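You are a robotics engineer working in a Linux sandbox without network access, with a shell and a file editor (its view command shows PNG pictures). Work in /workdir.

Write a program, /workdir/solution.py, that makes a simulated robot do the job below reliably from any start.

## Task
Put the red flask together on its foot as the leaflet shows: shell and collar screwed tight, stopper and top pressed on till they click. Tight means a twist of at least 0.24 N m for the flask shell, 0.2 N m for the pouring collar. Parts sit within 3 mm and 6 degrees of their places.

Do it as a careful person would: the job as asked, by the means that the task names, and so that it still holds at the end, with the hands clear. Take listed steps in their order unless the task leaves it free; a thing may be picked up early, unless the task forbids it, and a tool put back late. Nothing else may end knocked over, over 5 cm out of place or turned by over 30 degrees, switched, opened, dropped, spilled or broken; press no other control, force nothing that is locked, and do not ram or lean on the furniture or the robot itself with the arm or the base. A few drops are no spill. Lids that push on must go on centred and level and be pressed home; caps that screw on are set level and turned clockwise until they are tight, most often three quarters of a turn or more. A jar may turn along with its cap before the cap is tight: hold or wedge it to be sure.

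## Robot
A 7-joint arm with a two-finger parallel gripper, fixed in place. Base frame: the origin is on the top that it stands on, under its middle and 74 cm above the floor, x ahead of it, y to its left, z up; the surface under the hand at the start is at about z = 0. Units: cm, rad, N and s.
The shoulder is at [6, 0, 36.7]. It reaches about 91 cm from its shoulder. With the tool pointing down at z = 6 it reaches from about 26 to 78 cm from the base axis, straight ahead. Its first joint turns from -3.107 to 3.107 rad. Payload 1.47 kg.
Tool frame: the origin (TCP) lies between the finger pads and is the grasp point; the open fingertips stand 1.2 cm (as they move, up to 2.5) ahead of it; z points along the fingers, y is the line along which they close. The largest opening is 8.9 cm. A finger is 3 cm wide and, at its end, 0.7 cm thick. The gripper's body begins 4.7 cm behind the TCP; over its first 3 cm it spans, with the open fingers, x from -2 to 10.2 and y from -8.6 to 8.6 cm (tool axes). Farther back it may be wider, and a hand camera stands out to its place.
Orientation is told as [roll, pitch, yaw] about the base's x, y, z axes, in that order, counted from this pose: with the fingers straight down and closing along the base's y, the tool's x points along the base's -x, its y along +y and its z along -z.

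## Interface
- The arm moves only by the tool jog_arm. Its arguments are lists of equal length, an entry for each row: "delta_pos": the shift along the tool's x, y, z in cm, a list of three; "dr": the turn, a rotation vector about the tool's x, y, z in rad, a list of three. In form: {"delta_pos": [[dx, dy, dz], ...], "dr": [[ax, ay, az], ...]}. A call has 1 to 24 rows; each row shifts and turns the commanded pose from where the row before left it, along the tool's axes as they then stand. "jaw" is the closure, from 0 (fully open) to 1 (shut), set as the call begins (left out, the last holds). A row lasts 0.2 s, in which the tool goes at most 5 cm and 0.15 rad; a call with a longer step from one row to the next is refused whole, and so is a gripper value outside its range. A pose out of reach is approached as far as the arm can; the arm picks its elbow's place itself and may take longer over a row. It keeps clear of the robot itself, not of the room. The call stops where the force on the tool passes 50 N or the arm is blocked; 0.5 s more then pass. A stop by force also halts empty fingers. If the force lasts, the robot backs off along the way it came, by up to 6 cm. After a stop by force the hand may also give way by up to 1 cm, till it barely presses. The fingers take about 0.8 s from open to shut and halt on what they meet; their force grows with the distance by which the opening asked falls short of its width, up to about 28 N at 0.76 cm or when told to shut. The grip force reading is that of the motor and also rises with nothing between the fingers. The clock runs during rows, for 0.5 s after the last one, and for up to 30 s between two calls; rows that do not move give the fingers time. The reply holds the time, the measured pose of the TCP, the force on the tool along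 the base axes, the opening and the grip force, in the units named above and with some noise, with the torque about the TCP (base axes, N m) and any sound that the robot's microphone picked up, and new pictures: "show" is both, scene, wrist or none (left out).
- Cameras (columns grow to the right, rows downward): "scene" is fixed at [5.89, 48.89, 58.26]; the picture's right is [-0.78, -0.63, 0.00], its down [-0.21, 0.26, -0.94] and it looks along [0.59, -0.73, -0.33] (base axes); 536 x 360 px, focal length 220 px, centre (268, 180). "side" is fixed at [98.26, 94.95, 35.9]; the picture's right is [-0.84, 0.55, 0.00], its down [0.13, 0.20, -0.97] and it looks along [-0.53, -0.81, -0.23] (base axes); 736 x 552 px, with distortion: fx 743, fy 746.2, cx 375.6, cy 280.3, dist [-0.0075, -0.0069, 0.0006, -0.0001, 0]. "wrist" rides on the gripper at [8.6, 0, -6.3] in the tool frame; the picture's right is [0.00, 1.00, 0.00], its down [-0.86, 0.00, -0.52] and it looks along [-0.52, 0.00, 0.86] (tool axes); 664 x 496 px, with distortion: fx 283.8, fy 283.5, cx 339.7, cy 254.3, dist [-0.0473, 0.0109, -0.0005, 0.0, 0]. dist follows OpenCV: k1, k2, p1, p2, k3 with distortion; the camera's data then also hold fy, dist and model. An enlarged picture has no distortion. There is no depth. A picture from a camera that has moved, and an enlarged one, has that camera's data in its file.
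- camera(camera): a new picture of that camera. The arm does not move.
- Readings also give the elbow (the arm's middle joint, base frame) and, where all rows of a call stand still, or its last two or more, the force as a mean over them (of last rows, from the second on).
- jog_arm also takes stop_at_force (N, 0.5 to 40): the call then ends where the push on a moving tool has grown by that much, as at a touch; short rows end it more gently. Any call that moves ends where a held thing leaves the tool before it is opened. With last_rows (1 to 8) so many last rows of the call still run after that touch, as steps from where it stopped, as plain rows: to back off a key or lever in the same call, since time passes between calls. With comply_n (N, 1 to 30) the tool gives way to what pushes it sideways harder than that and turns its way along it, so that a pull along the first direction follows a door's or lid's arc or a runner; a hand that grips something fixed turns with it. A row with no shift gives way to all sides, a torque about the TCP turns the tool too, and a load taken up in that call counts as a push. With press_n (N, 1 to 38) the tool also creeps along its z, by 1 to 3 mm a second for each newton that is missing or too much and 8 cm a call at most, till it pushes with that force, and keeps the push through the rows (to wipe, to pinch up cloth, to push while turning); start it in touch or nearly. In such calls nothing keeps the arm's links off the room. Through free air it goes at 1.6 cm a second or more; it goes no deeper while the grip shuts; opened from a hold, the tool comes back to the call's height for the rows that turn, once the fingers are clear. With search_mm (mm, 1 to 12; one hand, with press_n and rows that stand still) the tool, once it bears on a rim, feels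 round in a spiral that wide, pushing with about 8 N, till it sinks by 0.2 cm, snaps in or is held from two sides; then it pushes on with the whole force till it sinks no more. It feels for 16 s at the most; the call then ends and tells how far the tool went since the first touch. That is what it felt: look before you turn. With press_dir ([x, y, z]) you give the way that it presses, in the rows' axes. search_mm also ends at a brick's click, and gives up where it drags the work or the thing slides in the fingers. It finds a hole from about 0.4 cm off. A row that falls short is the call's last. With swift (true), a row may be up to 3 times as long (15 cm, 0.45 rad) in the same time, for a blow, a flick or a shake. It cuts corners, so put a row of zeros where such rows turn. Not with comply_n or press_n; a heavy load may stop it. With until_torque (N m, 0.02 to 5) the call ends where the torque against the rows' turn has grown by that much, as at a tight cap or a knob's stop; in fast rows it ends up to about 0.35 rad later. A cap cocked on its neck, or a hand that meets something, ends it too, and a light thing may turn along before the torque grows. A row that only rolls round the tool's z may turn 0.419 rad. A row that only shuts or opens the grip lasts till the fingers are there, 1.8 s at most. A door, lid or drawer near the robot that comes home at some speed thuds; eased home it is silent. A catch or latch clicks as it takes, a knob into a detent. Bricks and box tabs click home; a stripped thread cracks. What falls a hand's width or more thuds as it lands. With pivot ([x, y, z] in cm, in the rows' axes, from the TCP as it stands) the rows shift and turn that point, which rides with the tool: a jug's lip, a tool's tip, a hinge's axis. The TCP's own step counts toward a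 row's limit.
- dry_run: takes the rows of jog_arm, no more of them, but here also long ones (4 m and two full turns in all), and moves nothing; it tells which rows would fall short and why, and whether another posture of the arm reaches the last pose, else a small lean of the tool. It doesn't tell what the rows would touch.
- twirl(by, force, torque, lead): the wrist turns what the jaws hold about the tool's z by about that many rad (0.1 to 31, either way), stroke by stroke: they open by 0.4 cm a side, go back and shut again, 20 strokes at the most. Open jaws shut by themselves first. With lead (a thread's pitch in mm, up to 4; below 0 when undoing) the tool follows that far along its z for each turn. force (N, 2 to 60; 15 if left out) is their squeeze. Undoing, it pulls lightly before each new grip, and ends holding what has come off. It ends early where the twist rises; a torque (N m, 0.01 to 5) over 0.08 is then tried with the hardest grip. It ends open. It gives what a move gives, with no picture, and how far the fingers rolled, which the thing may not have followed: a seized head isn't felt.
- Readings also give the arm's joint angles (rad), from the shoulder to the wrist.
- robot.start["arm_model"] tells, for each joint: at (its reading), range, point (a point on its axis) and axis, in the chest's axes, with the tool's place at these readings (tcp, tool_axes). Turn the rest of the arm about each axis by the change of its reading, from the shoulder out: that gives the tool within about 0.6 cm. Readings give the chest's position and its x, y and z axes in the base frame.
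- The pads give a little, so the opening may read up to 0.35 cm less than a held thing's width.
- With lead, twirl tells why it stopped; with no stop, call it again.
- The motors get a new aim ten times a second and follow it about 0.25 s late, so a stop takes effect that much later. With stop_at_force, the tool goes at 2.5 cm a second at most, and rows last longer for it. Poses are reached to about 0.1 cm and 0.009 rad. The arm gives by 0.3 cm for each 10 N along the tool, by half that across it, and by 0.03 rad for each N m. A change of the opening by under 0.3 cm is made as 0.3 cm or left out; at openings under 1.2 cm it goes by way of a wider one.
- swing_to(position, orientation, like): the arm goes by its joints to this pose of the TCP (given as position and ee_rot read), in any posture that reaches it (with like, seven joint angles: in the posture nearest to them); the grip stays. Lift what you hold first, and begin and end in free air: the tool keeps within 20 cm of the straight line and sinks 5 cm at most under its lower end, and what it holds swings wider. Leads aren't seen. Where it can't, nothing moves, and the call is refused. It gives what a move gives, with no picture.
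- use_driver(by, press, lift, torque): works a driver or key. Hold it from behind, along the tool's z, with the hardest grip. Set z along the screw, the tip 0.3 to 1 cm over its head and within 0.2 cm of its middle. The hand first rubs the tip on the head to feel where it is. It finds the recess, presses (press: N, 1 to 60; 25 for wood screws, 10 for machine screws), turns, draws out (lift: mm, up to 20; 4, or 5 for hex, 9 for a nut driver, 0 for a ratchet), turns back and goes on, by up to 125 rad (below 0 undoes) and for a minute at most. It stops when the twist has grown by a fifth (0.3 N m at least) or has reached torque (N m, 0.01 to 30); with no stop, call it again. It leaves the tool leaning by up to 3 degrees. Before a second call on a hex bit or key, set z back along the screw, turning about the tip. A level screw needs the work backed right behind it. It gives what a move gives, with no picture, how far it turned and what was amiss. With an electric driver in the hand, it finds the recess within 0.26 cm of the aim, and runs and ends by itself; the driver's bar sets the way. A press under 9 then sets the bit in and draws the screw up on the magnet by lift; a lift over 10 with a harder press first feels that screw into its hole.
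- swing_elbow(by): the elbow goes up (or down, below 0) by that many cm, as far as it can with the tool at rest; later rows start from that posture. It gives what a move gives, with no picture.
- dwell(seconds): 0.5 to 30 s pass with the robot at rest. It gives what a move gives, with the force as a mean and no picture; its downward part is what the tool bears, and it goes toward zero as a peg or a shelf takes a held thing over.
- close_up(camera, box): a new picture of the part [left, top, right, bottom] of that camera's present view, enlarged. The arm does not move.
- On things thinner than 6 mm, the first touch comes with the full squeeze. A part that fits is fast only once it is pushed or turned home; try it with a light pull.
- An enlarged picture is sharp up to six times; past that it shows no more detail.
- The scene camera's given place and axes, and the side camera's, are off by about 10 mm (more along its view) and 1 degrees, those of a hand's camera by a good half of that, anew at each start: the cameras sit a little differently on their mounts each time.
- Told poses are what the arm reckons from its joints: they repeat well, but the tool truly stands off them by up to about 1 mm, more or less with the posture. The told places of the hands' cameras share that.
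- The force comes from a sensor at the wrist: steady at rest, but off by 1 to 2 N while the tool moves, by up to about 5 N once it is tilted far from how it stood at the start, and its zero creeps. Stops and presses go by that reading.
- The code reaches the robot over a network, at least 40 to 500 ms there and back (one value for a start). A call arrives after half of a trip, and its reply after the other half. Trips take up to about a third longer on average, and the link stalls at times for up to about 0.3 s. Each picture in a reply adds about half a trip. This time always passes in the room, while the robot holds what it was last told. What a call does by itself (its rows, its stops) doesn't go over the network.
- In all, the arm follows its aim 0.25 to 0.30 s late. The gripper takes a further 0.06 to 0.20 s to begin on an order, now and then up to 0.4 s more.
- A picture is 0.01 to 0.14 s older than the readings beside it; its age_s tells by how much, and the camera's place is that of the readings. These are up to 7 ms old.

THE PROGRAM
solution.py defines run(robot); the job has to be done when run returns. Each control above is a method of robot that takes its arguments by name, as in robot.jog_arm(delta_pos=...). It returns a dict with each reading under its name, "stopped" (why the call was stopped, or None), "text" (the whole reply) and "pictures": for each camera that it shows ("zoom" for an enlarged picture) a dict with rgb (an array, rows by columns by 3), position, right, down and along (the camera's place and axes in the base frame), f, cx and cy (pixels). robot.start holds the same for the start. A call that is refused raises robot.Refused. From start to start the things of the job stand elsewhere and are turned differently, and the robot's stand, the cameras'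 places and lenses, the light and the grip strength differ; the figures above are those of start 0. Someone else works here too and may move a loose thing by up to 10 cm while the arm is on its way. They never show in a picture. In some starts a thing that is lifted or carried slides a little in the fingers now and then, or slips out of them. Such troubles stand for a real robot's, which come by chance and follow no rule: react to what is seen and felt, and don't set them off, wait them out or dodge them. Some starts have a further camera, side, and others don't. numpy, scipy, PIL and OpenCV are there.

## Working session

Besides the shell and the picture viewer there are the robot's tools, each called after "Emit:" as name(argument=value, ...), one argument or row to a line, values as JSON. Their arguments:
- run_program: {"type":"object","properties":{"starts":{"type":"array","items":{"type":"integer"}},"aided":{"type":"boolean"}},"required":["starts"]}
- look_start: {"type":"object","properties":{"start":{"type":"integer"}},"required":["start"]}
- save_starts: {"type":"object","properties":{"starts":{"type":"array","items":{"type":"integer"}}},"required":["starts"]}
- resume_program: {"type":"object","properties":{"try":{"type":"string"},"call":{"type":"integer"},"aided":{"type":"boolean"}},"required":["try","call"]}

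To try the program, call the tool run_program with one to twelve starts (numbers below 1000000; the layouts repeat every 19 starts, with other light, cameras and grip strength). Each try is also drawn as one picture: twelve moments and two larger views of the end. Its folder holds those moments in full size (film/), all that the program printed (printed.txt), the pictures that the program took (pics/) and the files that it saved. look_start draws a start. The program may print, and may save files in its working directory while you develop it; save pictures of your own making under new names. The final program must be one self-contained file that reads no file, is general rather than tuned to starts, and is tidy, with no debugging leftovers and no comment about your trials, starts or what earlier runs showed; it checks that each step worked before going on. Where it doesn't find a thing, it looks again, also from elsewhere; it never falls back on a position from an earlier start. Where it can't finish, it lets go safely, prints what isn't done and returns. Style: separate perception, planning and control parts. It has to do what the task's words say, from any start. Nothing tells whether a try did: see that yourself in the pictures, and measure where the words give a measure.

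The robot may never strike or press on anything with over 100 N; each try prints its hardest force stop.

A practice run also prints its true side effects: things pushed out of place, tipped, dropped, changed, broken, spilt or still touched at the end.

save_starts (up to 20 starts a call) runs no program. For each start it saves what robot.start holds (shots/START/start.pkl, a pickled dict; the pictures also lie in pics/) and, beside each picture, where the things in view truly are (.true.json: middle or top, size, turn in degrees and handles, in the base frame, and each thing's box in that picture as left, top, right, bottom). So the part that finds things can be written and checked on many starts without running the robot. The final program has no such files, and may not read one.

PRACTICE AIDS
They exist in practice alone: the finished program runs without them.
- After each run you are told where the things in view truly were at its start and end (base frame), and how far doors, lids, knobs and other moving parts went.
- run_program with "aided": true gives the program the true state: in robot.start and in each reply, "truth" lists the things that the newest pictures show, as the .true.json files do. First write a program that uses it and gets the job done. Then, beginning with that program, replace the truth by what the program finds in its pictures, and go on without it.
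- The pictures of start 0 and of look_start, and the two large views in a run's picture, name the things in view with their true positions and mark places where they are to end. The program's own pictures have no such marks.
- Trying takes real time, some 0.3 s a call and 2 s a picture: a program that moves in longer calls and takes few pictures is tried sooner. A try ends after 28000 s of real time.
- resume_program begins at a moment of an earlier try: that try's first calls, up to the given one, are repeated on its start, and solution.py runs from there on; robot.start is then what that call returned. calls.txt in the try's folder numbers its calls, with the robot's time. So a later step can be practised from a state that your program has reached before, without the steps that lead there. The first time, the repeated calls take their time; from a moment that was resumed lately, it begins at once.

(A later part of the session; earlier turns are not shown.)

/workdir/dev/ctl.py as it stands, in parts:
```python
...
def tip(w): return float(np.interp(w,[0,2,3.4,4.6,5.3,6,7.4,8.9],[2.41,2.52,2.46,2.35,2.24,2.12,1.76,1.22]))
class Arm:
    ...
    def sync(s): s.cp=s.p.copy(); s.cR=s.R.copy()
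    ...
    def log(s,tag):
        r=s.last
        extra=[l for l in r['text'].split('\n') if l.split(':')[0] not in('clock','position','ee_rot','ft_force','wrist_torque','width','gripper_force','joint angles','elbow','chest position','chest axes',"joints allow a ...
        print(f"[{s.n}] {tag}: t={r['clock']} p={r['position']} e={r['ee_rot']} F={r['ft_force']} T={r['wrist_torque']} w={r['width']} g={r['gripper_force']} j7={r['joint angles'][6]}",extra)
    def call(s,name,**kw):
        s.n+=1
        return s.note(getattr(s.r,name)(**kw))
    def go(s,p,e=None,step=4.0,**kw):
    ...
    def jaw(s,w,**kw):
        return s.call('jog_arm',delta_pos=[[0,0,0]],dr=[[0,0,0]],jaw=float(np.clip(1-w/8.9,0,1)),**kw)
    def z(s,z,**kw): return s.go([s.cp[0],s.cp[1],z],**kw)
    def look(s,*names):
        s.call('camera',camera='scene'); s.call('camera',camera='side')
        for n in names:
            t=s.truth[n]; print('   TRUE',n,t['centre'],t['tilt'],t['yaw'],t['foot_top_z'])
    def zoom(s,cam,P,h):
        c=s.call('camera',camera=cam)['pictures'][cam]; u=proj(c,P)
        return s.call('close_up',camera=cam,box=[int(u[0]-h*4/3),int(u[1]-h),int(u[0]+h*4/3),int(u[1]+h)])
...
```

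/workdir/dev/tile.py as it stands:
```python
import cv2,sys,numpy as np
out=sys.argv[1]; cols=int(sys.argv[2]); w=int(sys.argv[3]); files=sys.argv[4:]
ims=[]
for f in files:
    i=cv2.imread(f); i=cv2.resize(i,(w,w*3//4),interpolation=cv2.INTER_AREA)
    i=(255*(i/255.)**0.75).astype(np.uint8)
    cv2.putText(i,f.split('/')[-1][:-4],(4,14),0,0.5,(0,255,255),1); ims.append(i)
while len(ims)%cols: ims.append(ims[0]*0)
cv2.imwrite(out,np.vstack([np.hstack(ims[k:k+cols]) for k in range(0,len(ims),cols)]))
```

```bash
cd /workdir && D=$(ls -d runs/* | tail -1); cut -c1-230 $D/printed.txt | head -12; python3 dev/tile.py pics/t1.png 4 420 $(ls runs/009_start3/pics/*zoom.png) $(ls $D/pics/*zoom.png)
```

```text
[0] start: t=74.9 p=[56.15, 11.84, 19.82] e=[-0.002, 0.0, -0.785] F=[0.3, -0.2, 0.6] T=[0.04, 0.03, 0.0] w=3.73 g=0.5 j7=-2.164 ["stopped in row 4: the force on the tool changed by as much as was asked; the commanded pose now lies
   TRUE neck seal [56.2, 11.8, 17.1] 0 -135.0 [16.8, 17.4]
[3] push: t=76.5 p=[56.18, 11.85, 19.8] e=[0.0, 0.0, -0.785] F=[0.4, 0.1, 2.1] T=[0.04, 0.01, 0.0] w=3.73 g=0.4 j7=-2.166 []
   TRUE neck seal [56.2, 11.8, 17.1] 0 -135.0 [16.8, 17.4]
[6] push: t=78.2 p=[56.16, 11.8, 19.79] e=[0.0, 0.0, -0.785] F=[0.4, 0.1, 4.0] T=[0.02, 0.05, 0.0] w=3.73 g=0.1 j7=-2.166 []
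   TRUE neck seal [56.2, 11.8, 17.1] 0 -135.0 [16.8, 17.4]
[9] push: t=79.9 p=[56.18, 11.87, 19.78] e=[0.0, -0.002, -0.785] F=[0.1, -0.2, 5.4] T=[0.01, 0.05, 0.01] w=3.73 g=0.4 j7=-2.164 []
   TRUE neck seal [56.3, 11.8, 17.1] 0 -135.0 [16.8, 17.4]
[12] push: t=81.5 p=[56.19, 11.81, 19.77] e=[0.0, -0.002, -0.785] F=[0.2, -0.2, 5.5] T=[0.03, 0.06, 0.0] w=3.73 g=0.6 j7=-2.166 []
   TRUE neck seal [56.3, 11.8, 17.1] 0 -135.0 [16.8, 17.4]
[15] push: t=83.2 p=[56.17, 11.84, 19.7] e=[0.002, -0.002, -0.785] F=[0.0, -0.1, 7.2] T=[-0.02, 0.08, 0.0] w=3.73 g=0.6 j7=-2.166 []
   TRUE neck seal [56.3, 11.8, 17.0] 0 -135.0 [16.7, 17.3]
```

View /workdir/pics/t1.png

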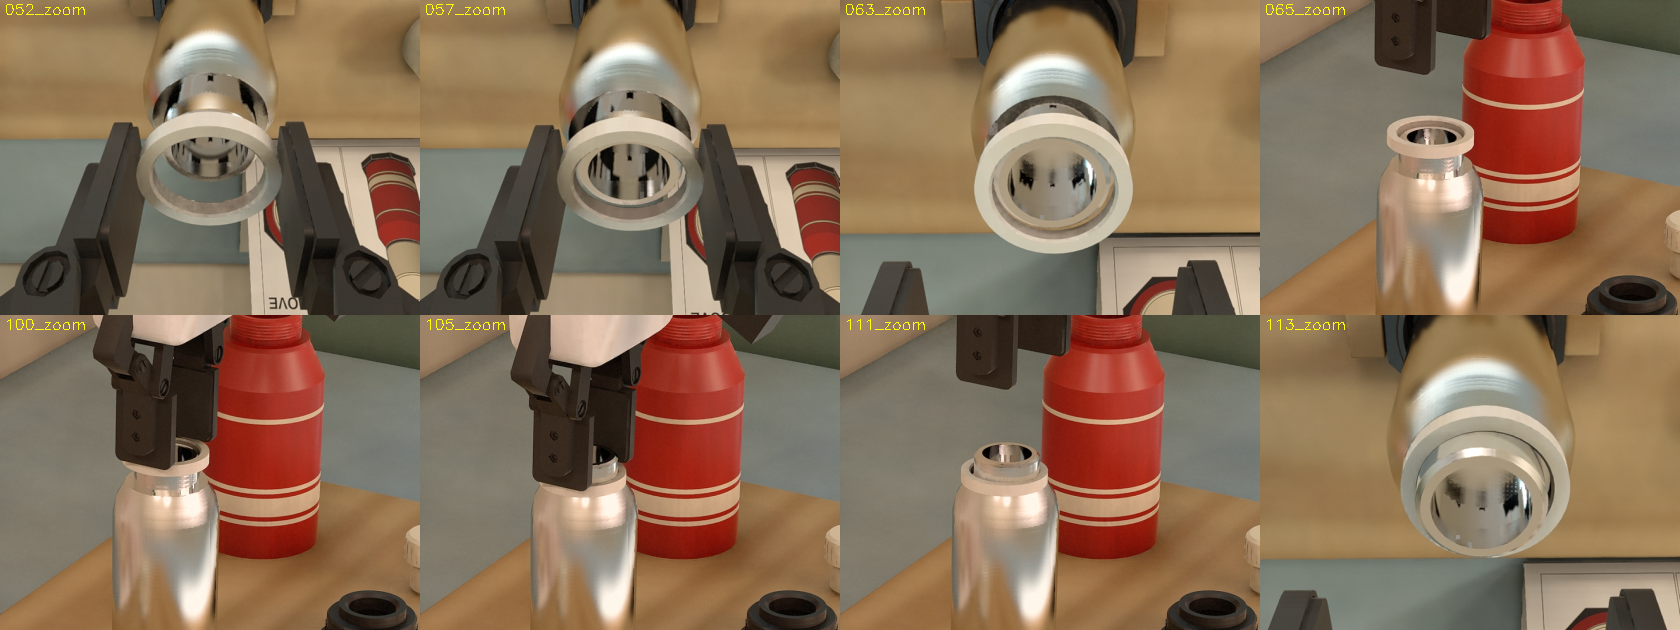

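```bash
cd /workdir && tail -2 runs/010_start3/calls.txt; cat dev/ctl.py > solution.py; cat >> solution.py <<'EOF'
E=[0,0,-0.785]
def pick(a,n,w,ztip,ws,H):
    P=a.truth[n]['centre']
    a.z(H); a.go([P[0],P[1],H],E); a.jaw(min(8.9,w+1.5))
    a.go([P[0],P[1],ztip+tip(w)],E); a.log('at '+n)
    for x in ws:
        a.jaw(x); a.log('close %.2f'%x)
    a.z(a.cp[2]+1,step=0.25); a.log('lift')
    a.z(H); a.log('up')
def run(robot):
    a=Arm(robot) if 'position' in robot.start else None
    if a is None:
        robot.start=robot.dwell(seconds=0.5); a=Arm(robot)
    a.log('start'); a.look('neck seal')
    F=np.array([56.08,11.82,3.5])
    pick(a,'flask shell',4.6,15.6,[0],34)
    a.go([F[0],F[1],34]); a.look('flask shell'); a.log('over')
    a.z(21,step=0.5,stop_at_force=3); a.log('down'); a.look('flask shell','neck seal','glass liner')
    a.z(17,step=0.2,stop_at_force=4); a.log('down'); a.look('flask shell','neck seal','glass liner')
    a.call('jog_arm',delta_pos=[[0,0,0]]*5,dr=[[0,0,0.3]]*5,press_n=5,until_torque=0.3); a.log('turn'); a.look('flask shell')
    for k in range(3):
        a.call('twirl',by=12,force=25,torque=0.35,lead=3); a.log('twirl'); a.look('flask shell','flask foot','glass liner','neck seal')
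        if 'tight' in a.last['text'] or 'twist' in a.last['text']: break
    a.zoom('side',[F[0],F[1],5],46)
EOF
```

```text
99 98.6 s camera
100 99.0 s close_up
```

Emit:
resume_program(
  try="runs/010_start3",
  call=100,
  aided=true,
)

```text
start 3: the program ran to its end; ended at 212 s after 30 calls; force stops 0; side effects: none; picture: runs/011_start3/film.png
truly, at the start (base frame, cm): rubber cushion middle [61.0, 25.2, 3.3], turned -135.0 degrees; glass liner middle [51.5, -1.3, 9.3], turned -135.0 degrees; neck seal middle [67.7, 31.2, 3.7], turned -135.0 degrees; flask shell middle [43.7, -9.1, 9.8], turned -135.0 degrees; pouring collar middle [42.6, 7.6, 3.7], turned -135.0 degrees; flask stopper middle [36.3, 1.2, 4.2], turned -135.0 degrees; flask top middle [70.9, 21.0, 4.8], turned -135.0 degrees; flask foot middle [56.1, 11.8, 3.5], turned -135.0 degrees; flask board middle [56.1, 11.8, 1.8], turned -135.0 degrees
truly, at the end (base frame, cm): glass liner middle [56.0, 11.7, 10.2], turned -136.0 degrees; flask shell middle [56.1, 11.8, 10.8], turned -128.0 degrees; pouring collar middle [42.6, 7.6, 3.7], turned -135.0 degrees; flask stopper middle [36.3, 1.2, 4.2], turned -135.0 degrees; flask top middle [70.9, 21.0, 4.8], turned -135.0 degrees; flask foot middle [56.1, 11.8, 3.5], turned -133.0 degrees; flask board middle [56.1, 11.8, 1.8], turned -135.0 degrees; flask leaflet middle [90.9, 10.7, 13.3], turned -135.0 degrees
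=[-0.002, 0.002, -0.783] F=[0.2, 0.1, 0.0] T=[-0.02, 0.05, 0.0] w=4.29 g=27.5 j7=-2.592 ['mean force: [0.31, 0.1, -0.02]']
[8] lift: t=110.2 p=[43.72, -9.05, 18.97] e=[-0.002, 0.002, -0.783] F=[0.3, 0.0, -1.1] T=[0.0, 0.04, 0.0] w=4.29 g=27.3 j7=-2.576 []
[9] up: t=111.7 p=[43.74, -9.03, 34.0] e=[-0.003, 0.004, -0.783] F=[0.0, -0.2, -1.1] T=[0.04, 0.0, 0.0] w=4.29 g=27.7 j7=-2.503 []
   TRUE flask shell [56.1, 11.7, 25.8] 0 -135.0 [18.4, 33.2]
[12] over: t=114.7 p=[56.11, 11.72, 34.01] e=[-0.002, 0.002, -0.783] F=[0.4, 0.1, -0.9] T=[-0.01, 0.06, 0.0] w=4.29 g=27.5 j7=-2.142 []
[14] down: t=122.8 p=[56.08, 11.76, 21.0] e=[-0.002, 0.004, -0.783] F=[0.2, -0.1, -0.7] T=[0.02, 0.03, 0.01] w=4.29 g=27.4 j7=-2.152 []
   TRUE flask shell [56.0, 11.8, 12.8] 0 -135.0 [5.4, 20.2]
   TRUE neck seal [56.5, 11.9, 15.9] 0 -135.0 [15.6, 16.2]
   TRUE glass liner [56.3, 11.9, 10.2] 0 -135.0 [3.4, 17.1]
[17] down: t=125.8 p=[56.08, 11.79, 19.91] e=[-0.003, 0.002, -0.783] F=[0.8, 0.2, 0.3] T=[-0.04, 0.1, 0.01] w=4.29 g=28.2 j7=-2.168 ["stopped in row 7: the force on the tool changed by as much as was asked; the commanded pose now lies on the row's line, as far along as the tool got"]
   TRUE flask shell [56.1, 11.8, 11.7] 0 -135.0 [4.3, 19.2]
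   TRUE neck seal [56.1, 11.6, 15.9] 1 -135.0 [15.6, 16.3]
   TRUE glass liner [56.0, 11.6, 10.3] 0 -135.0 [3.4, 17.1]
[20] turn: t=128.3 p=[56.12, 11.8, 19.83] e=[-0.009, -0.003, -2.29] F=[-1.2, -0.6, 3.7] T=[-0.06, 0.11, 0.03] w=4.29 g=27.5 j7=-0.724 []
   TRUE flask shell [56.1, 11.8, 11.7] 0 139.0 [4.2, 19.1]
[23] twirl: t=173.3 p=[56.05, 11.9, 19.26] e=[0.0, 0.0, 1.416] F=[0.5, 0.0, -0.2] T=[0.0, 0.08, 0.0] w=6.4 g=0.1 j7=1.789 ['mean force: [0.51, -0.06, -0.19]', 'fingers rolled: 12.008', 'strokes: 5']
   TRUE flask shell [56.1, 11.8, 11.1] 0 171.0 [3.7, 18.5]
   TRUE flask foot [56.1, 11.8, 3.5] 0 -137.0 [2.4, 4.6]
   TRUE glass liner [56.0, 11.7, 10.2] 0 -140.0 [3.4, 17.1]
   TRUE neck seal [56.1, 11.8, 15.9] 0 -140.0 [15.6, 16.2]
[26] twirl: t=210.8 p=[56.01, 11.77, 19.04] e=[0.002, -0.007, -3.012] F=[0.5, 0.2, -0.1] T=[-0.03, 0.08, 0.01] w=6.4 g=0.0 j7=0.056 ['mean force: [0.38, 0.22, -0.08]', 'fingers rolled: 5.114', 'strokes: 4', 'stopped: the twist at the wrist rose to the torque asked for']
   TRUE flask shell [56.1, 11.8, 10.8] 0 -128.0 [3.4, 18.2]
   TRUE flask foot [56.1, 11.8, 3.5] 0 -133.0 [2.4, 4.6]
   TRUE glass liner [56.0, 11.7, 10.2] 0 -136.0 [3.4, 17.1]
   TRUE neck seal [56.1, 11.7, 15.9] 0 -136.0 [15.6, 16.2]
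```

```bash
cd /workdir && D=$(ls -d runs/* | tail -1); cut -c1-430 $D/printed.txt | head -12
```

```text
[0] start: t=99.0 p=[56.05, 11.83, 24.0] e=[0.002, -0.002, -0.784] F=[0.4, 0.0, -0.2] T=[0.0, 0.06, 0.0] w=5.0 g=0.0 j7=-2.152 ['3.53 times; it has an f, cx and cy of its own']
   TRUE neck seal [56.5, 11.9, 15.9] 0 -135.0 [15.6, 16.2]
[6] at flask shell: t=106.8 p=[43.66, -9.16, 17.94] e=[-0.003, 0.004, -0.783] F=[0.4, 0.1, -0.1] T=[-0.02, 0.06, 0.0] w=6.13 g=0.1 j7=-2.59 []
[7] close 0.00: t=108.6 p=[43.67, -9.14, 17.98] e=[-0.002, 0.002, -0.783] F=[0.2, 0.1, 0.0] T=[-0.02, 0.05, 0.0] w=4.29 g=27.5 j7=-2.592 ['mean force: [0.31, 0.1, -0.02]']
[8] lift: t=110.2 p=[43.72, -9.05, 18.97] e=[-0.002, 0.002, -0.783] F=[0.3, 0.0, -1.1] T=[0.0, 0.04, 0.0] w=4.29 g=27.3 j7=-2.576 []
[9] up: t=111.7 p=[43.74, -9.03, 34.0] e=[-0.003, 0.004, -0.783] F=[0.0, -0.2, -1.1] T=[0.04, 0.0, 0.0] w=4.29 g=27.7 j7=-2.503 []
   TRUE flask shell [56.1, 11.7, 25.8] 0 -135.0 [18.4, 33.2]
[12] over: t=114.7 p=[56.11, 11.72, 34.01] e=[-0.002, 0.002, -0.783] F=[0.4, 0.1, -0.9] T=[-0.01, 0.06, 0.0] w=4.29 g=27.5 j7=-2.142 []
[14] down: t=122.8 p=[56.08, 11.76, 21.0] e=[-0.002, 0.004, -0.783] F=[0.2, -0.1, -0.7] T=[0.02, 0.03, 0.01] w=4.29 g=27.4 j7=-2.152 []
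   TRUE flask shell [56.0, 11.8, 12.8] 0 -135.0 [5.4, 20.2]
   TRUE neck seal [56.5, 11.9, 15.9] 0 -135.0 [15.6, 16.2]
   TRUE glass liner [56.3, 11.9, 10.2] 0 -135.0 [3.4, 17.1]
```

```bash
cd /workdir && tail -1 runs/011_start3/calls.txt; cat dev/ctl.py > solution.py; cat >> solution.py <<'EOF'
E=[0,0,-0.785]
def pick(a,n,w,ztip,ws,H):
    P=a.truth[n]['centre']
    a.z(H); a.go([P[0],P[1],H],E); a.jaw(min(8.9,w+1.5))
    a.go([P[0],P[1],ztip+tip(w)],E); a.log('at '+n)
    for x in ws:
        a.jaw(x); a.log('close %.2f'%x)
    a.z(a.cp[2]+1,step=0.25); a.log('lift')
    a.z(H); a.log('up')
def roll(a,ang,step=0.4,**kw):
    n=int(np.ceil(abs(ang)/step)); r=a.call('jog_arm',delta_pos=[[0,0,0]]*n,dr=[[0,0,ang/n]]*n,**kw); a.sync(); return r
def run(robot):
    if 'position' not in robot.start: robot.start=robot.dwell(seconds=0.5)
    a=Arm(robot)
    a.log('start'); a.look()
    F=np.array([56.08,11.82,3.5])
    a.jaw(0)
    for k in range(7):
        a.call('jog_arm',delta_pos=[[0,0,0]]*3,dr=[[0,0,0.02],[0,0,0],[0,0,0]]); a.log('creep')
    a.look('flask shell','flask foot')
    a.jaw(6); a.sync(); a.z(26)
    roll(a,-2.163-a.last['joint angles'][6])
    pick(a,'pouring collar',5.3,3.0,[0],26)
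    a.go([F[0],F[1],26]); a.z(22); a.look('pouring collar')
    a.z(18,step=0.2,stop_at_force=4); a.log('down'); a.look('pouring collar')
    a.zoom('wrist',a.p+[0,0,-2],120)
    for k in range(5):
        r=roll(a,4.8,0.3,press_n=5,until_torque=0.2); a.log('turn'); a.look('pouring collar','flask shell')
        if r['stopped']: break
        a.jaw(6.2); a.z(a.cp[2]+0.2); roll(a,-4.8); a.z(a.cp[2]-0.2); a.jaw(0); a.log('regrip')
    for k in range(5):
        a.call('jog_arm',delta_pos=[[0,0,0]]*3,dr=[[0,0,0.02],[0,0,0],[0,0,0]]); a.log('creep')
    a.look('pouring collar','flask shell')
    a.jaw(6.5); a.sync(); a.z(27); roll(a,-2.163-a.last['joint angles'][6])
    a.zoom('side',[F[0],F[1],18],46);a.zoom('wrist',[F[0],F[1],18],70)
EOF
```

```text
130 212.1 s close_up
```

Emit:
resume_program(
  try="runs/011_start3",
  call=130,
  aided=true,
)

```text
start 3: the program ran to its end; ended at 318 s after 80 calls; force stops 0; side effects: none; picture: runs/012_start3/film.png
truly, at the start (base frame, cm): rubber cushion middle [61.0, 25.2, 3.3], turned -135.0 degrees; glass liner middle [51.5, -1.3, 9.3], turned -135.0 degrees; neck seal middle [67.7, 31.2, 3.7], turned -135.0 degrees; flask shell middle [43.7, -9.1, 9.8], turned -135.0 degrees; pouring collar middle [42.6, 7.6, 3.7], turned -135.0 degrees; flask stopper middle [36.3, 1.2, 4.2], turned -135.0 degrees; flask top middle [70.9, 21.0, 4.8], turned -135.0 degrees; flask foot middle [56.1, 11.8, 3.5], turned -135.0 degrees; flask board middle [56.1, 11.8, 1.8], turned -135.0 degrees
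truly, at the end (base frame, cm): glass liner middle [56.0, 11.8, 10.2], turned -139.0 degrees; flask shell middle [56.1, 11.8, 10.8], turned -135.0 degrees; pouring collar middle [56.1, 11.8, 17.9], turned 138.0 degrees; flask stopper middle [36.3, 1.2, 4.2], turned -135.0 degrees; flask top middle [70.9, 21.0, 4.8], turned -135.0 degrees; flask foot middle [56.1, 11.8, 3.5], turned -137.0 degrees; flask board middle [56.1, 11.8, 1.8], turned -135.0 degrees; flask leaflet middle [90.9, 10.7, 13.3], turned -135.0 degrees
 g=27.1 j7=2.525 []
   TRUE pouring collar [56.1, 11.8, 18.5] 0 35.0 [17.2, 19.8]
   TRUE flask shell [56.1, 11.8, 10.8] 0 -136.0 [3.4, 18.2]
[47] regrip: t=274.4 p=[56.12, 11.84, 19.82] e=[0.0, -0.002, -0.789] F=[-1.2, -0.8, 5.3] T=[-0.08, 0.07, 0.02] w=5.0 g=27.3 j7=-2.042 ['mean force: [-0.34, -0.3, 2.59]']
[48] turn: t=278.4 p=[56.13, 11.84, 19.6] e=[0.003, 0.0, 0.698] F=[-1.4, -0.5, 4.2] T=[0.0, 0.1, 0.04] w=5.0 g=27.0 j7=2.538 []
   TRUE pouring collar [56.1, 11.8, 18.2] 0 120.0 [16.9, 19.5]
   TRUE flask shell [56.1, 11.8, 10.8] 0 -135.0 [3.4, 18.2]
[55] regrip: t=288.1 p=[56.14, 11.81, 19.65] e=[0.002, -0.002, -0.789] F=[0.0, -0.6, 4.4] T=[-0.03, 0.08, 0.03] w=5.05 g=26.7 j7=-2.026 ['mean force: [-0.08, -0.66, 3.83]']
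[56] turn: t=292.1 p=[56.14, 11.88, 19.4] e=[0.003, -0.002, 0.698] F=[-0.1, 0.3, 5.5] T=[-0.04, 0.16, 0.05] w=5.05 g=26.4 j7=2.546 []
   TRUE pouring collar [56.1, 11.8, 18.0] 0 -155.0 [16.7, 19.3]
   TRUE flask shell [56.1, 11.8, 10.8] 0 -135.0 [3.4, 18.2]
[63] regrip: t=301.1 p=[56.13, 11.85, 19.37] e=[-0.002, -0.002, -0.786] F=[-1.2, -0.5, 3.6] T=[-0.01, 0.14, 0.02] w=5.08 g=26.8 j7=-2.012 ['mean force: [-0.53, -0.38, 2.37]']
[64] turn: t=302.9 p=[56.08, 11.84, 19.33] e=[-0.002, 0.0, -1.881] F=[-0.2, -0.4, 0.0] T=[0.02, 0.05, -0.23] w=5.08 g=26.8 j7=-0.974 ['stopped in row 6: the torque grew by the amount asked; the commanded pose is now the measured one']
   TRUE pouring collar [56.1, 11.8, 18.0] 0 142.0 [16.6, 19.3]
   TRUE flask shell [56.1, 11.8, 10.8] 0 -130.0 [3.4, 18.3]
[67] creep: t=305.0 p=[56.06, 11.84, 19.33] e=[-0.002, 0.0, -1.895] F=[0.0, -0.3, -0.2] T=[0.03, 0.06, 0.03] w=5.08 g=26.8 j7=-0.96 ['mean force: [-0.09, -0.34, -0.02]']
[68] creep: t=306.4 p=[56.05, 11.85, 19.33] e=[-0.002, 0.002, -1.913] F=[-0.1, 0.5, -0.2] T=[0.01, 0.04, 0.03] w=5.08 g=26.4 j7=-0.944 ['mean force: [-0.15, 0.3, -0.24]']
[69] creep: t=307.7 p=[56.06, 11.85, 19.33] e=[0.0, 0.002, -1.934] F=[0.3, -0.1, -0.5] T=[-0.02, 0.02, 0.05] w=5.08 g=26.6 j7=-0.925 ['mean force: [0.07, 0.07, -0.39]']
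[70] creep: t=309.1 p=[56.05, 11.84, 19.33] e=[0.0, 0.002, -1.953] F=[-0.2, -0.4, -0.3] T=[-0.02, 0.07, 0.07] w=5.08 g=26.8 j7=-0.906 ['mean force: [-0.25, -0.22, -0.15]']
[71] creep: t=310.4 p=[56.05, 11.83, 19.33] e=[0.0, 0.0, -1.965] F=[0.1, -0.7, -0.2] T=[-0.03, 0.06, 0.28] w=5.08 g=26.7 j7=-0.892 ['mean force: [0.17, -0.68, -0.25]']
   TRUE pouring collar [56.1, 11.8, 17.9] 0 138.0 [16.6, 19.3]
   TRUE flask shell [56.1, 11.8, 10.8] 0 -135.0 [3.4, 18.2]
```

```bash
cd /workdir && D=$(ls -d runs/* | tail -1); cut -c1-330 $D/printed.txt | sed 's/mean force/mf/' | head -24; tail -1 $D/calls.txt
```

```text
[0] start: t=212.1 p=[56.0, 11.76, 19.03] e=[0.001, -0.007, -3.013] F=[0.6, 0.2, -0.1] T=[-0.02, 0.1, 0.01] w=6.4 g=0.1 j7=0.056 ['6.01 times; it has an f, cx and cy of its own']
[4] creep: t=216.2 p=[56.02, 11.78, 19.02] e=[0.003, -0.007, -3.033] F=[0.9, 0.1, -0.2] T=[-0.03, 0.08, 0.02] w=4.16 g=27.7 j7=0.08 ['mf: [0.9, 0.03, -0.22]']
[5] creep: t=217.6 p=[56.01, 11.78, 19.02] e=[0.005, -0.007, -3.051] F=[0.3, 0.0, -0.1] T=[-0.03, 0.1, 0.02] w=4.16 g=27.3 j7=0.098 ['mf: [0.24, -0.16, -0.01]']
[6] creep: t=219.0 p=[56.01, 11.81, 19.02] e=[0.004, -0.007, -3.07] F=[0.3, 0.7, 0.0] T=[-0.01, 0.07, 0.04] w=4.16 g=27.6 j7=0.115 ['mf: [0.39, 0.39, -0.16]']
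[7] creep: t=220.3 p=[56.03, 11.83, 19.02] e=[0.003, -0.007, -3.082] F=[0.5, 0.3, -0.3] T=[-0.04, 0.12, 0.35] w=4.16 g=27.7 j7=0.126 ['mf: [0.41, 0.26, -0.18]']
[8] creep: t=221.7 p=[56.03, 11.84, 19.01] e=[0.005, -0.007, -3.103] F=[0.4, 0.0, -0.2] T=[-0.02, 0.06, 0.45] w=4.16 g=27.9 j7=0.147 ['mf: [0.52, -0.06, -0.27]']
[9] creep: t=223.0 p=[56.03, 11.85, 19.01] e=[0.005, -0.006, -3.126] F=[0.7, -0.1, -0.4] T=[-0.01, 0.11, 0.43] w=4.16 g=27.8 j7=0.169 ['mf: [0.66, -0.22, -0.31]']
[10] creep: t=224.4 p=[56.03, 11.85, 19.01] e=[0.005, -0.007, 3.142] F=[0.7, -0.2, -0.3] T=[-0.01, 0.1, 0.45] w=4.16 g=28.1 j7=0.185 ['mf: [0.67, -0.2, -0.25]']
   TRUE flask shell [56.1, 11.8, 10.8] 0 -136.0 [3.4, 18.2]
   TRUE flask foot [56.1, 11.8, 3.5] 0 -137.0 [2.4, 4.6]
[19] at pouring collar: t=235.2 p=[42.51, 7.66, 5.21] e=[0.0, 0.0, -0.789] F=[0.6, 0.2, 0.0] T=[-0.02, 0.09, 0.0] w=6.8 g=0.0 j7=-2.086 []
[20] close 0.00: t=237.0 p=[42.53, 7.65, 5.25] e=[0.002, 0.0, -0.789] F=[0.4, 0.2, 0.3] T=[-0.04, 0.07, 0.0] w=5.08 g=27.9 j7=-2.086 ['mf: [0.5, 0.06, 0.16]']
[21] lift: t=238.6 p=[42.56, 7.71, 6.22] e=[0.002, 0.0, -0.789] F=[0.4, 0.0, -0.3] T=[0.01, 0.06, 0.0] w=5.08 g=27.6 j7=-2.121 []
[22] up: t=240.3 p=[42.5, 7.64, 26.02] e=[0.002, -0.002, -0.791] F=[0.7, 0.0, -0.6] T=[-0.01, 0.11, 0.0] w=5.08 g=27.2 j7=-2.157 []
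   TRUE pouring collar [56.2, 11.7, 20.5] 0 -135.0 [19.2, 21.8]
[27] down: t=246.2 p=[56.07, 11.87, 20.82] e=[0.002, 0.0, -0.789] F=[0.4, 0.1, -0.4] T=[-0.01, 0.06, 0.01] w=5.08 g=27.7 j7=-2.1 ["stopped in row 9: the force on the tool changed by as much as was asked; the commanded pose now lies on the row's line, as far along as the tool got"]
   TRUE pouring collar [56.2, 11.7, 19.3] 2 -135.0 [17.9, 20.7]
[32] turn: t=251.5 p=[56.06, 11.79, 20.23] e=[0.002, 0.002, 0.689] F=[-2.0, -0.7, 4.8] T=[-0.08, 0.23, 0.04] w=5.08 g=27.7 j7=2.503 []
   TRUE pouring collar [56.2, 11.8, 18.7] 0 -50.0 [17.4, 20.0]
   TRUE flask shell [56.1, 11.8, 10.8] 0 -136.0 [3.4, 18.3]
[39] regrip: t=261.1 p=[56.1, 11.8, 20.06] e=[-0.002, 0.0, -0.791] F=[-0.2, -0.2, 2.5] T=[-0.04, 0.12, 0.02] w=5.08 g=27.8 j7=-2.065 ['mf: [-0.02, 0.04, 1.75]']
[40] turn: t=265.1 p=[56.12, 11.85, 19.83] e=[0.001, 0.004, 0.695] F=[-1.6, 0.0, 4.3] T=[-0.06, 0.13, 0.05] w=5.08 g=27.1 j7=2.525 []
   TRUE pouring collar [56.1, 11.8, 18.5] 0 35.0 [17.2, 19.8]
   TRUE flask shell [56.1, 11.8, 10.8] 0 -136.0 [3.4, 18.2]
210 317.3 s close_up
```

```bash
cd /workdir && cat dev/ctl.py > solution.py; cat >> solution.py <<'EOF'
E=[0,0,-0.785]
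def pick(a,n,w,ztip,ws,H):
    P=a.truth[n]['centre']
    a.z(H); a.go([P[0],P[1],H],E); a.jaw(min(8.9,w+1.5))
    a.go([P[0],P[1],ztip+tip(w)],E); a.log('at '+n)
    for x in ws:
        a.jaw(x); a.log('close %.2f'%x)
    a.z(a.cp[2]+1,step=0.25); a.log('lift')
    a.z(H); a.log('up')
def run(robot):
    if 'position' not in robot.start: robot.start=robot.dwell(seconds=0.5)
    a=Arm(robot)
    a.log('start'); a.look()
    F=np.array([56.08,11.82,3.5])
    pick(a,'flask stopper',3.4,4.5,[0],26)
    a.go([F[0],F[1],26]); a.z(24.5); a.look('flask stopper');a.zoom('wrist',a.p+[0,0,-2],120)
    a.z(20,step=0.2,stop_at_force=3); a.log('down'); a.look('flask stopper')
    for k in range(14):
        a.z(a.cp[2]-0.15); a.log('push'); a.call('camera',camera='wrist'); print('   ',a.truth['flask stopper']['foot_top_z'])
        if a.last['ft_force'][2]>25 or 'click' in a.last['text']: break
    a.z(a.p[2]); a.jaw(5); a.z(27); a.look('flask stopper'); a.zoom('side',[F[0],F[1],18],46);a.zoom('wrist',[F[0],F[1],19],70)
    pick(a,'flask top',5.9,4.2,[0],28)
    a.go([F[0],F[1],28]); a.z(26); a.look('flask top');a.zoom('wrist',a.p+[0,0,-2],140)
    a.z(19,step=0.3,stop_at_force=3); a.log('down'); a.look('flask top')
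    for k in range(14):
        a.z(a.cp[2]-0.15); a.log('push'); a.call('camera',camera='wrist'); print('   ',a.truth['flask top']['foot_top_z'])
        if a.last['ft_force'][2]>25 or 'click' in a.last['text']: break
    a.z(a.p[2]); a.jaw(7.5); a.z(28); a.look('flask top'); a.zoom('side',[F[0],F[1],18],46);a.zoom('wrist',[F[0],F[1],19],70)
EOF
```

```text
(no output)
```

Emit:
resume_program(
  try="runs/012_start3",
  call=210,
  aided=true,
)

```text
start 3: the program ran to its end; ended at 405 s after 104 calls; force stops 0; side effects: none; picture: runs/013_start3/film.png
truly, at the start (base frame, cm): rubber cushion middle [61.0, 25.2, 3.3], turned -135.0 degrees; glass liner middle [51.5, -1.3, 9.3], turned -135.0 degrees; neck seal middle [67.7, 31.2, 3.7], turned -135.0 degrees; flask shell middle [43.7, -9.1, 9.8], turned -135.0 degrees; pouring collar middle [42.6, 7.6, 3.7], turned -135.0 degrees; flask stopper middle [36.3, 1.2, 4.2], turned -135.0 degrees; flask top middle [70.9, 21.0, 4.8], turned -135.0 degrees; flask foot middle [56.1, 11.8, 3.5], turned -135.0 degrees; flask board middle [56.1, 11.8, 1.8], turned -135.0 degrees
truly, at the end (base frame, cm): flask shell middle [56.0, 11.8, 10.8], turned -133.0 degrees; pouring collar middle [56.0, 11.8, 17.9], turned 140.0 degrees; flask top middle [56.0, 11.8, 19.5], turned -134.0 degrees; flask foot middle [56.0, 11.8, 3.5], turned -135.0 degrees; flask board middle [56.1, 11.8, 1.8], turned -135.0 degrees; flask leaflet middle [90.9, 10.7, 13.3], turned -135.0 degrees
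002, 0.0, -0.786] F=[0.2, -0.4, 0.3] T=[0.04, 0.06, 0.0] w=5.89 g=27.9 j7=-2.023 ["stopped in row 19: the force on the tool changed by as much as was asked; the commanded pose now lies on the row's line, as far along as the tool got"]
   TRUE flask top [56.1, 11.8, 19.6] 0 -135.0 [17.2, 22.0]
[68] push: t=381.9 p=[56.01, 11.83, 21.04] e=[0.0, 0.0, -0.786] F=[0.6, 0.1, 1.6] T=[0.05, 0.02, 0.01] w=5.89 g=27.5 j7=-2.025 []
    [17.2, 22.0]
[70] push: t=383.2 p=[56.06, 11.84, 21.03] e=[-0.002, 0.0, -0.786] F=[-0.8, -0.5, 5.4] T=[0.04, 0.11, 0.0] w=5.89 g=27.2 j7=-2.025 []
    [17.2, 22.0]
[72] push: t=384.5 p=[56.09, 11.83, 21.02] e=[0.0, 0.0, -0.786] F=[-0.6, 0.0, 7.1] T=[0.03, 0.14, 0.0] w=5.89 g=28.1 j7=-2.025 []
    [17.2, 22.0]
[74] push: t=385.8 p=[56.13, 11.84, 21.02] e=[0.0, 0.0, -0.786] F=[-2.0, 0.0, 10.4] T=[0.0, 0.18, 0.0] w=5.89 g=28.2 j7=-2.025 []
    [17.1, 22.0]
[76] push: t=387.1 p=[56.16, 11.88, 21.01] e=[0.0, -0.002, -0.786] F=[-2.2, -0.8, 11.8] T=[0.02, 0.18, 0.0] w=5.89 g=27.8 j7=-2.021 []
    [17.1, 22.0]
[78] push: t=388.5 p=[56.18, 11.87, 21.0] e=[0.002, -0.001, -0.785] F=[-3.1, -0.2, 13.5] T=[0.03, 0.18, 0.0] w=5.89 g=27.9 j7=-2.025 []
    [17.1, 22.0]
[80] push: t=389.8 p=[56.17, 11.89, 20.9] e=[-0.002, -0.002, -0.785] F=[-3.9, -1.0, 16.1] T=[-0.04, 0.33, 0.02] w=5.89 g=27.8 j7=-2.021 ['heard: snap']
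    [17.0, 21.9]
[82] push: t=391.1 p=[56.18, 11.88, 20.9] e=[-0.002, -0.002, -0.784] F=[-4.5, -0.4, 17.5] T=[-0.05, 0.36, 0.04] w=5.89 g=28.0 j7=-2.023 []
    [17.0, 21.9]
[84] push: t=392.4 p=[56.2, 11.91, 20.89] e=[-0.002, -0.006, -0.782] F=[-5.1, -1.5, 20.7] T=[-0.11, 0.38, 0.07] w=5.89 g=27.9 j7=-2.019 []
    [17.0, 21.9]
[86] push: t=393.7 p=[56.25, 11.9, 20.91] e=[-0.002, -0.006, -0.782] F=[-6.2, -1.9, 22.5] T=[-0.12, 0.4, 0.08] w=5.89 g=27.6 j7=-2.019 []
    [17.0, 21.9]
[88] push: t=395.0 p=[56.33, 11.9, 20.68] e=[0.0, -0.009, -0.786] F=[-5.7, -1.7, 21.8] T=[-0.19, 0.33, 0.03] w=5.89 g=27.6 j7=-2.014 []
    [17.0, 21.9]
[90] push: t=396.4 p=[56.3, 11.86, 20.56] e=[0.002, -0.009, -0.783] F=[-5.8, -1.4, 21.8] T=[-0.13, 0.28, 0.03] w=5.89 g=28.3 j7=-2.016 []
    [17.0, 21.9]
[92] push: t=397.7 p=[56.33, 11.88, 20.4] e=[0.0, -0.009, -0.785] F=[-5.6, -2.4, 22.3] T=[-0.17, 0.32, 0.02] w=5.89 g=28.0 j7=-2.011 []
    [17.0, 21.9]
[94] push: t=399.0 p=[56.31, 11.87, 20.3] e=[0.0, -0.009, -0.785] F=[-5.6, -2.5, 22.5] T=[-0.18, 0.31, 0.03] w=5.89 g=27.7 j7=-2.011 []
    [17.0, 21.9]
   TRUE flask top [56.0, 11.8, 19.5] 0 -134.0 [17.1, 21.9]
```

```bash
cd /workdir && D=$(ls -d runs/* | tail -1); cut -c1-250 $D/printed.txt | sed 's/mean force/mf/' | head -40; tail -1 $D/calls.txt; python3 dev/tile.py pics/t1.png 4 420 $(ls runs/012_start3/pics/*zoom.png) $(ls $D/pics/*zoom.png)
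```

```text
[0] start: t=317.3 p=[56.13, 11.82, 26.93] e=[0.002, 0.0, -0.717] F=[0.3, 0.2, -0.2] T=[-0.05, 0.06, 0.01] w=6.48 g=0.0 j7=-2.142 ['3.52 times; it has an f, cx and cy of its own']
[6] at flask stopper: t=324.9 p=[36.17, 1.15, 7.03] e=[-0.002, 0.0, -0.787] F=[0.3, 0.1, -0.5] T=[-0.02, 0.08, 0.02] w=4.89 g=0.0 j7=-2.204 []
[7] close 0.00: t=326.2 p=[36.23, 1.19, 7.01] e=[-0.004, 0.0, -0.787] F=[0.2, 0.0, 0.0] T=[-0.04, 0.07, 0.01] w=3.4 g=27.3 j7=-2.203 ['mf: [0.22, -0.08, -0.12]']
[8] lift: t=327.8 p=[36.25, 1.2, 8.08] e=[-0.004, 0.0, -0.787] F=[0.6, 0.1, -0.5] T=[-0.03, 0.11, 0.01] w=3.4 g=27.8 j7=-2.231 []
[9] up: t=329.6 p=[36.19, 1.22, 26.12] e=[-0.003, 0.0, -0.786] F=[0.6, -0.3, -0.7] T=[0.04, 0.1, 0.0] w=3.4 g=27.7 j7=-2.402 []
   TRUE flask stopper [56.0, 11.8, 21.7] 0 -135.0 [19.9, 23.5]
[16] down: t=337.8 p=[56.06, 11.84, 22.01] e=[-0.003, 0.0, -0.787] F=[0.2, 0.0, 0.4] T=[-0.02, 0.06, 0.02] w=3.4 g=28.1 j7=-2.04 ["stopped in row 15: the force on the tool changed by as much as was asked; the commanded pose now lies on the row's line
   TRUE flask stopper [56.1, 11.8, 19.2] 0 -135.0 [17.4, 21.0]
[19] push: t=339.5 p=[56.09, 11.85, 22.0] e=[-0.001, 0.0, -0.787] F=[0.1, 0.0, 2.2] T=[-0.03, 0.06, 0.01] w=3.4 g=27.7 j7=-2.04 []
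    [17.4, 21.0]
[21] push: t=340.8 p=[56.09, 11.83, 21.99] e=[0.0, -0.002, -0.786] F=[0.2, 0.3, 5.1] T=[-0.02, 0.1, 0.01] w=3.4 g=27.7 j7=-2.04 []
    [17.4, 21.0]
[23] push: t=342.1 p=[56.12, 11.83, 21.99] e=[0.0, -0.002, -0.786] F=[-0.4, 0.1, 6.9] T=[-0.02, 0.12, 0.01] w=3.4 g=27.7 j7=-2.04 []
    [17.4, 21.0]
[25] push: t=343.4 p=[56.16, 11.87, 21.98] e=[0.0, -0.004, -0.787] F=[-1.3, -0.5, 10.0] T=[-0.05, 0.14, 0.01] w=3.4 g=27.7 j7=-2.037 []
    [17.3, 21.0]
[27] push: t=344.7 p=[56.19, 11.85, 21.97] e=[0.0, -0.002, -0.785] F=[-2.6, -0.3, 11.6] T=[-0.06, 0.17, 0.0] w=3.4 g=27.7 j7=-2.039 []
    [17.3, 21.0]
[29] push: t=346.0 p=[56.2, 11.87, 21.96] e=[0.002, -0.005, -0.787] F=[-3.2, -0.7, 14.7] T=[-0.06, 0.16, 0.01] w=3.4 g=28.1 j7=-2.037 []
    [17.3, 21.0]
[31] push: t=347.3 p=[56.23, 11.89, 21.96] e=[0.004, -0.005, -0.785] F=[-3.9, -0.7, 16.2] T=[-0.11, 0.13, 0.01] w=3.4 g=27.7 j7=-2.037 []
    [17.3, 21.0]
[33] push: t=348.6 p=[56.22, 11.88, 21.87] e=[0.0, -0.003, -0.785] F=[-4.8, -1.3, 18.5] T=[-0.1, 0.32, 0.02] w=3.4 g=27.8 j7=-2.037 ['heard: snap']
    [17.3, 20.9]
[35] push: t=349.9 p=[56.23, 11.87, 21.87] e=[0.0, -0.005, -0.785] F=[-5.4, -1.4, 20.3] T=[-0.12, 0.36, 0.05] w=3.4 g=27.8 j7=-2.037 []
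    [17.3, 20.9]
[37] push: t=351.2 p=[56.31, 11.91, 21.88] e=[0.0, -0.007, -0.783] F=[-6.4, -1.6, 23.7] T=[-0.15, 0.38, 0.06] w=3.4 g=27.2 j7=-2.035 []
    [17.3, 20.9]
[39] push: t=352.5 p=[56.34, 11.9, 21.88] e=[0.002, -0.007, -0.783] F=[-6.8, -1.2, 24.9] T=[-0.16, 0.34, 0.06] w=3.4 g=27.9 j7=-2.037 []
    [17.3, 20.9]
[41] push: t=353.8 p=[56.39, 11.94, 21.89] e=[0.004, -0.009, -0.784] F=[-6.9, -2.1, 27.7] T=[-0.16, 0.38, 0.06] w=3.4 g=27.8 j7=-2.033 []
    [17.3, 20.9]
   TRUE flask stopper [56.1, 11.8, 19.1] 0 -135.0 [17.3, 20.9]
[55] at flask top: t=366.0 p=[70.78, 20.97, 6.26] e=[-0.003, 0.0, -0.785] F=[0.2, 0.2, -0.6] T=[-0.04, 0.04, 0.01] w=7.37 g=0.1 j7=-1.913 []
[56] close 0.00: t=367.9 p=[70.78, 20.96, 6.26] e=[-0.002, 0.0, -0.787] F=[0.3, 0.0, 0.1] T=[-0.03, 0.06, 0.01] w=5.89 g=27.9 j7=-1.911 ['mf: [0.36, -0.06, -0.08]']
[57] lift: t=369.4 p=[70.8, 20.97, 7.26] e=[-0.002, 0.0, -0.787] F=[0.3, -0.1, -0.8] T=[0.0, 0.05, 0.0] w=5.89 g=27.5 j7=-1.913 []
[58] up: t=371.5 p=[70.78, 21.07, 27.9] e=[-0.002, 0.0, -0.786] F=[0.3, 0.2, -0.5] T=[-0.05, 0.05, 0.0] w=5.89 g=28.1 j7=-1.944 []
   TRUE flask top [56.1, 11.7, 24.5] 0 -135.0 [22.1, 26.9]
[65] down: t=380.2 p=[56.06, 11.88, 21.05] e=[-0.002, 0.0, -0.786] F=[0.2, -0.4, 0.3] T=[0.04, 0.06, 0.0] w=5.89 g=27.9 j7=-2.023 ["stopped in row 19: the force on the tool changed by as much as was asked; the commanded pose now lies on the row's lin
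   TRUE flask top [56.1, 11.8, 19.6] 0 -135.0 [17.2, 22.0]
314 404.6 s close_up
```

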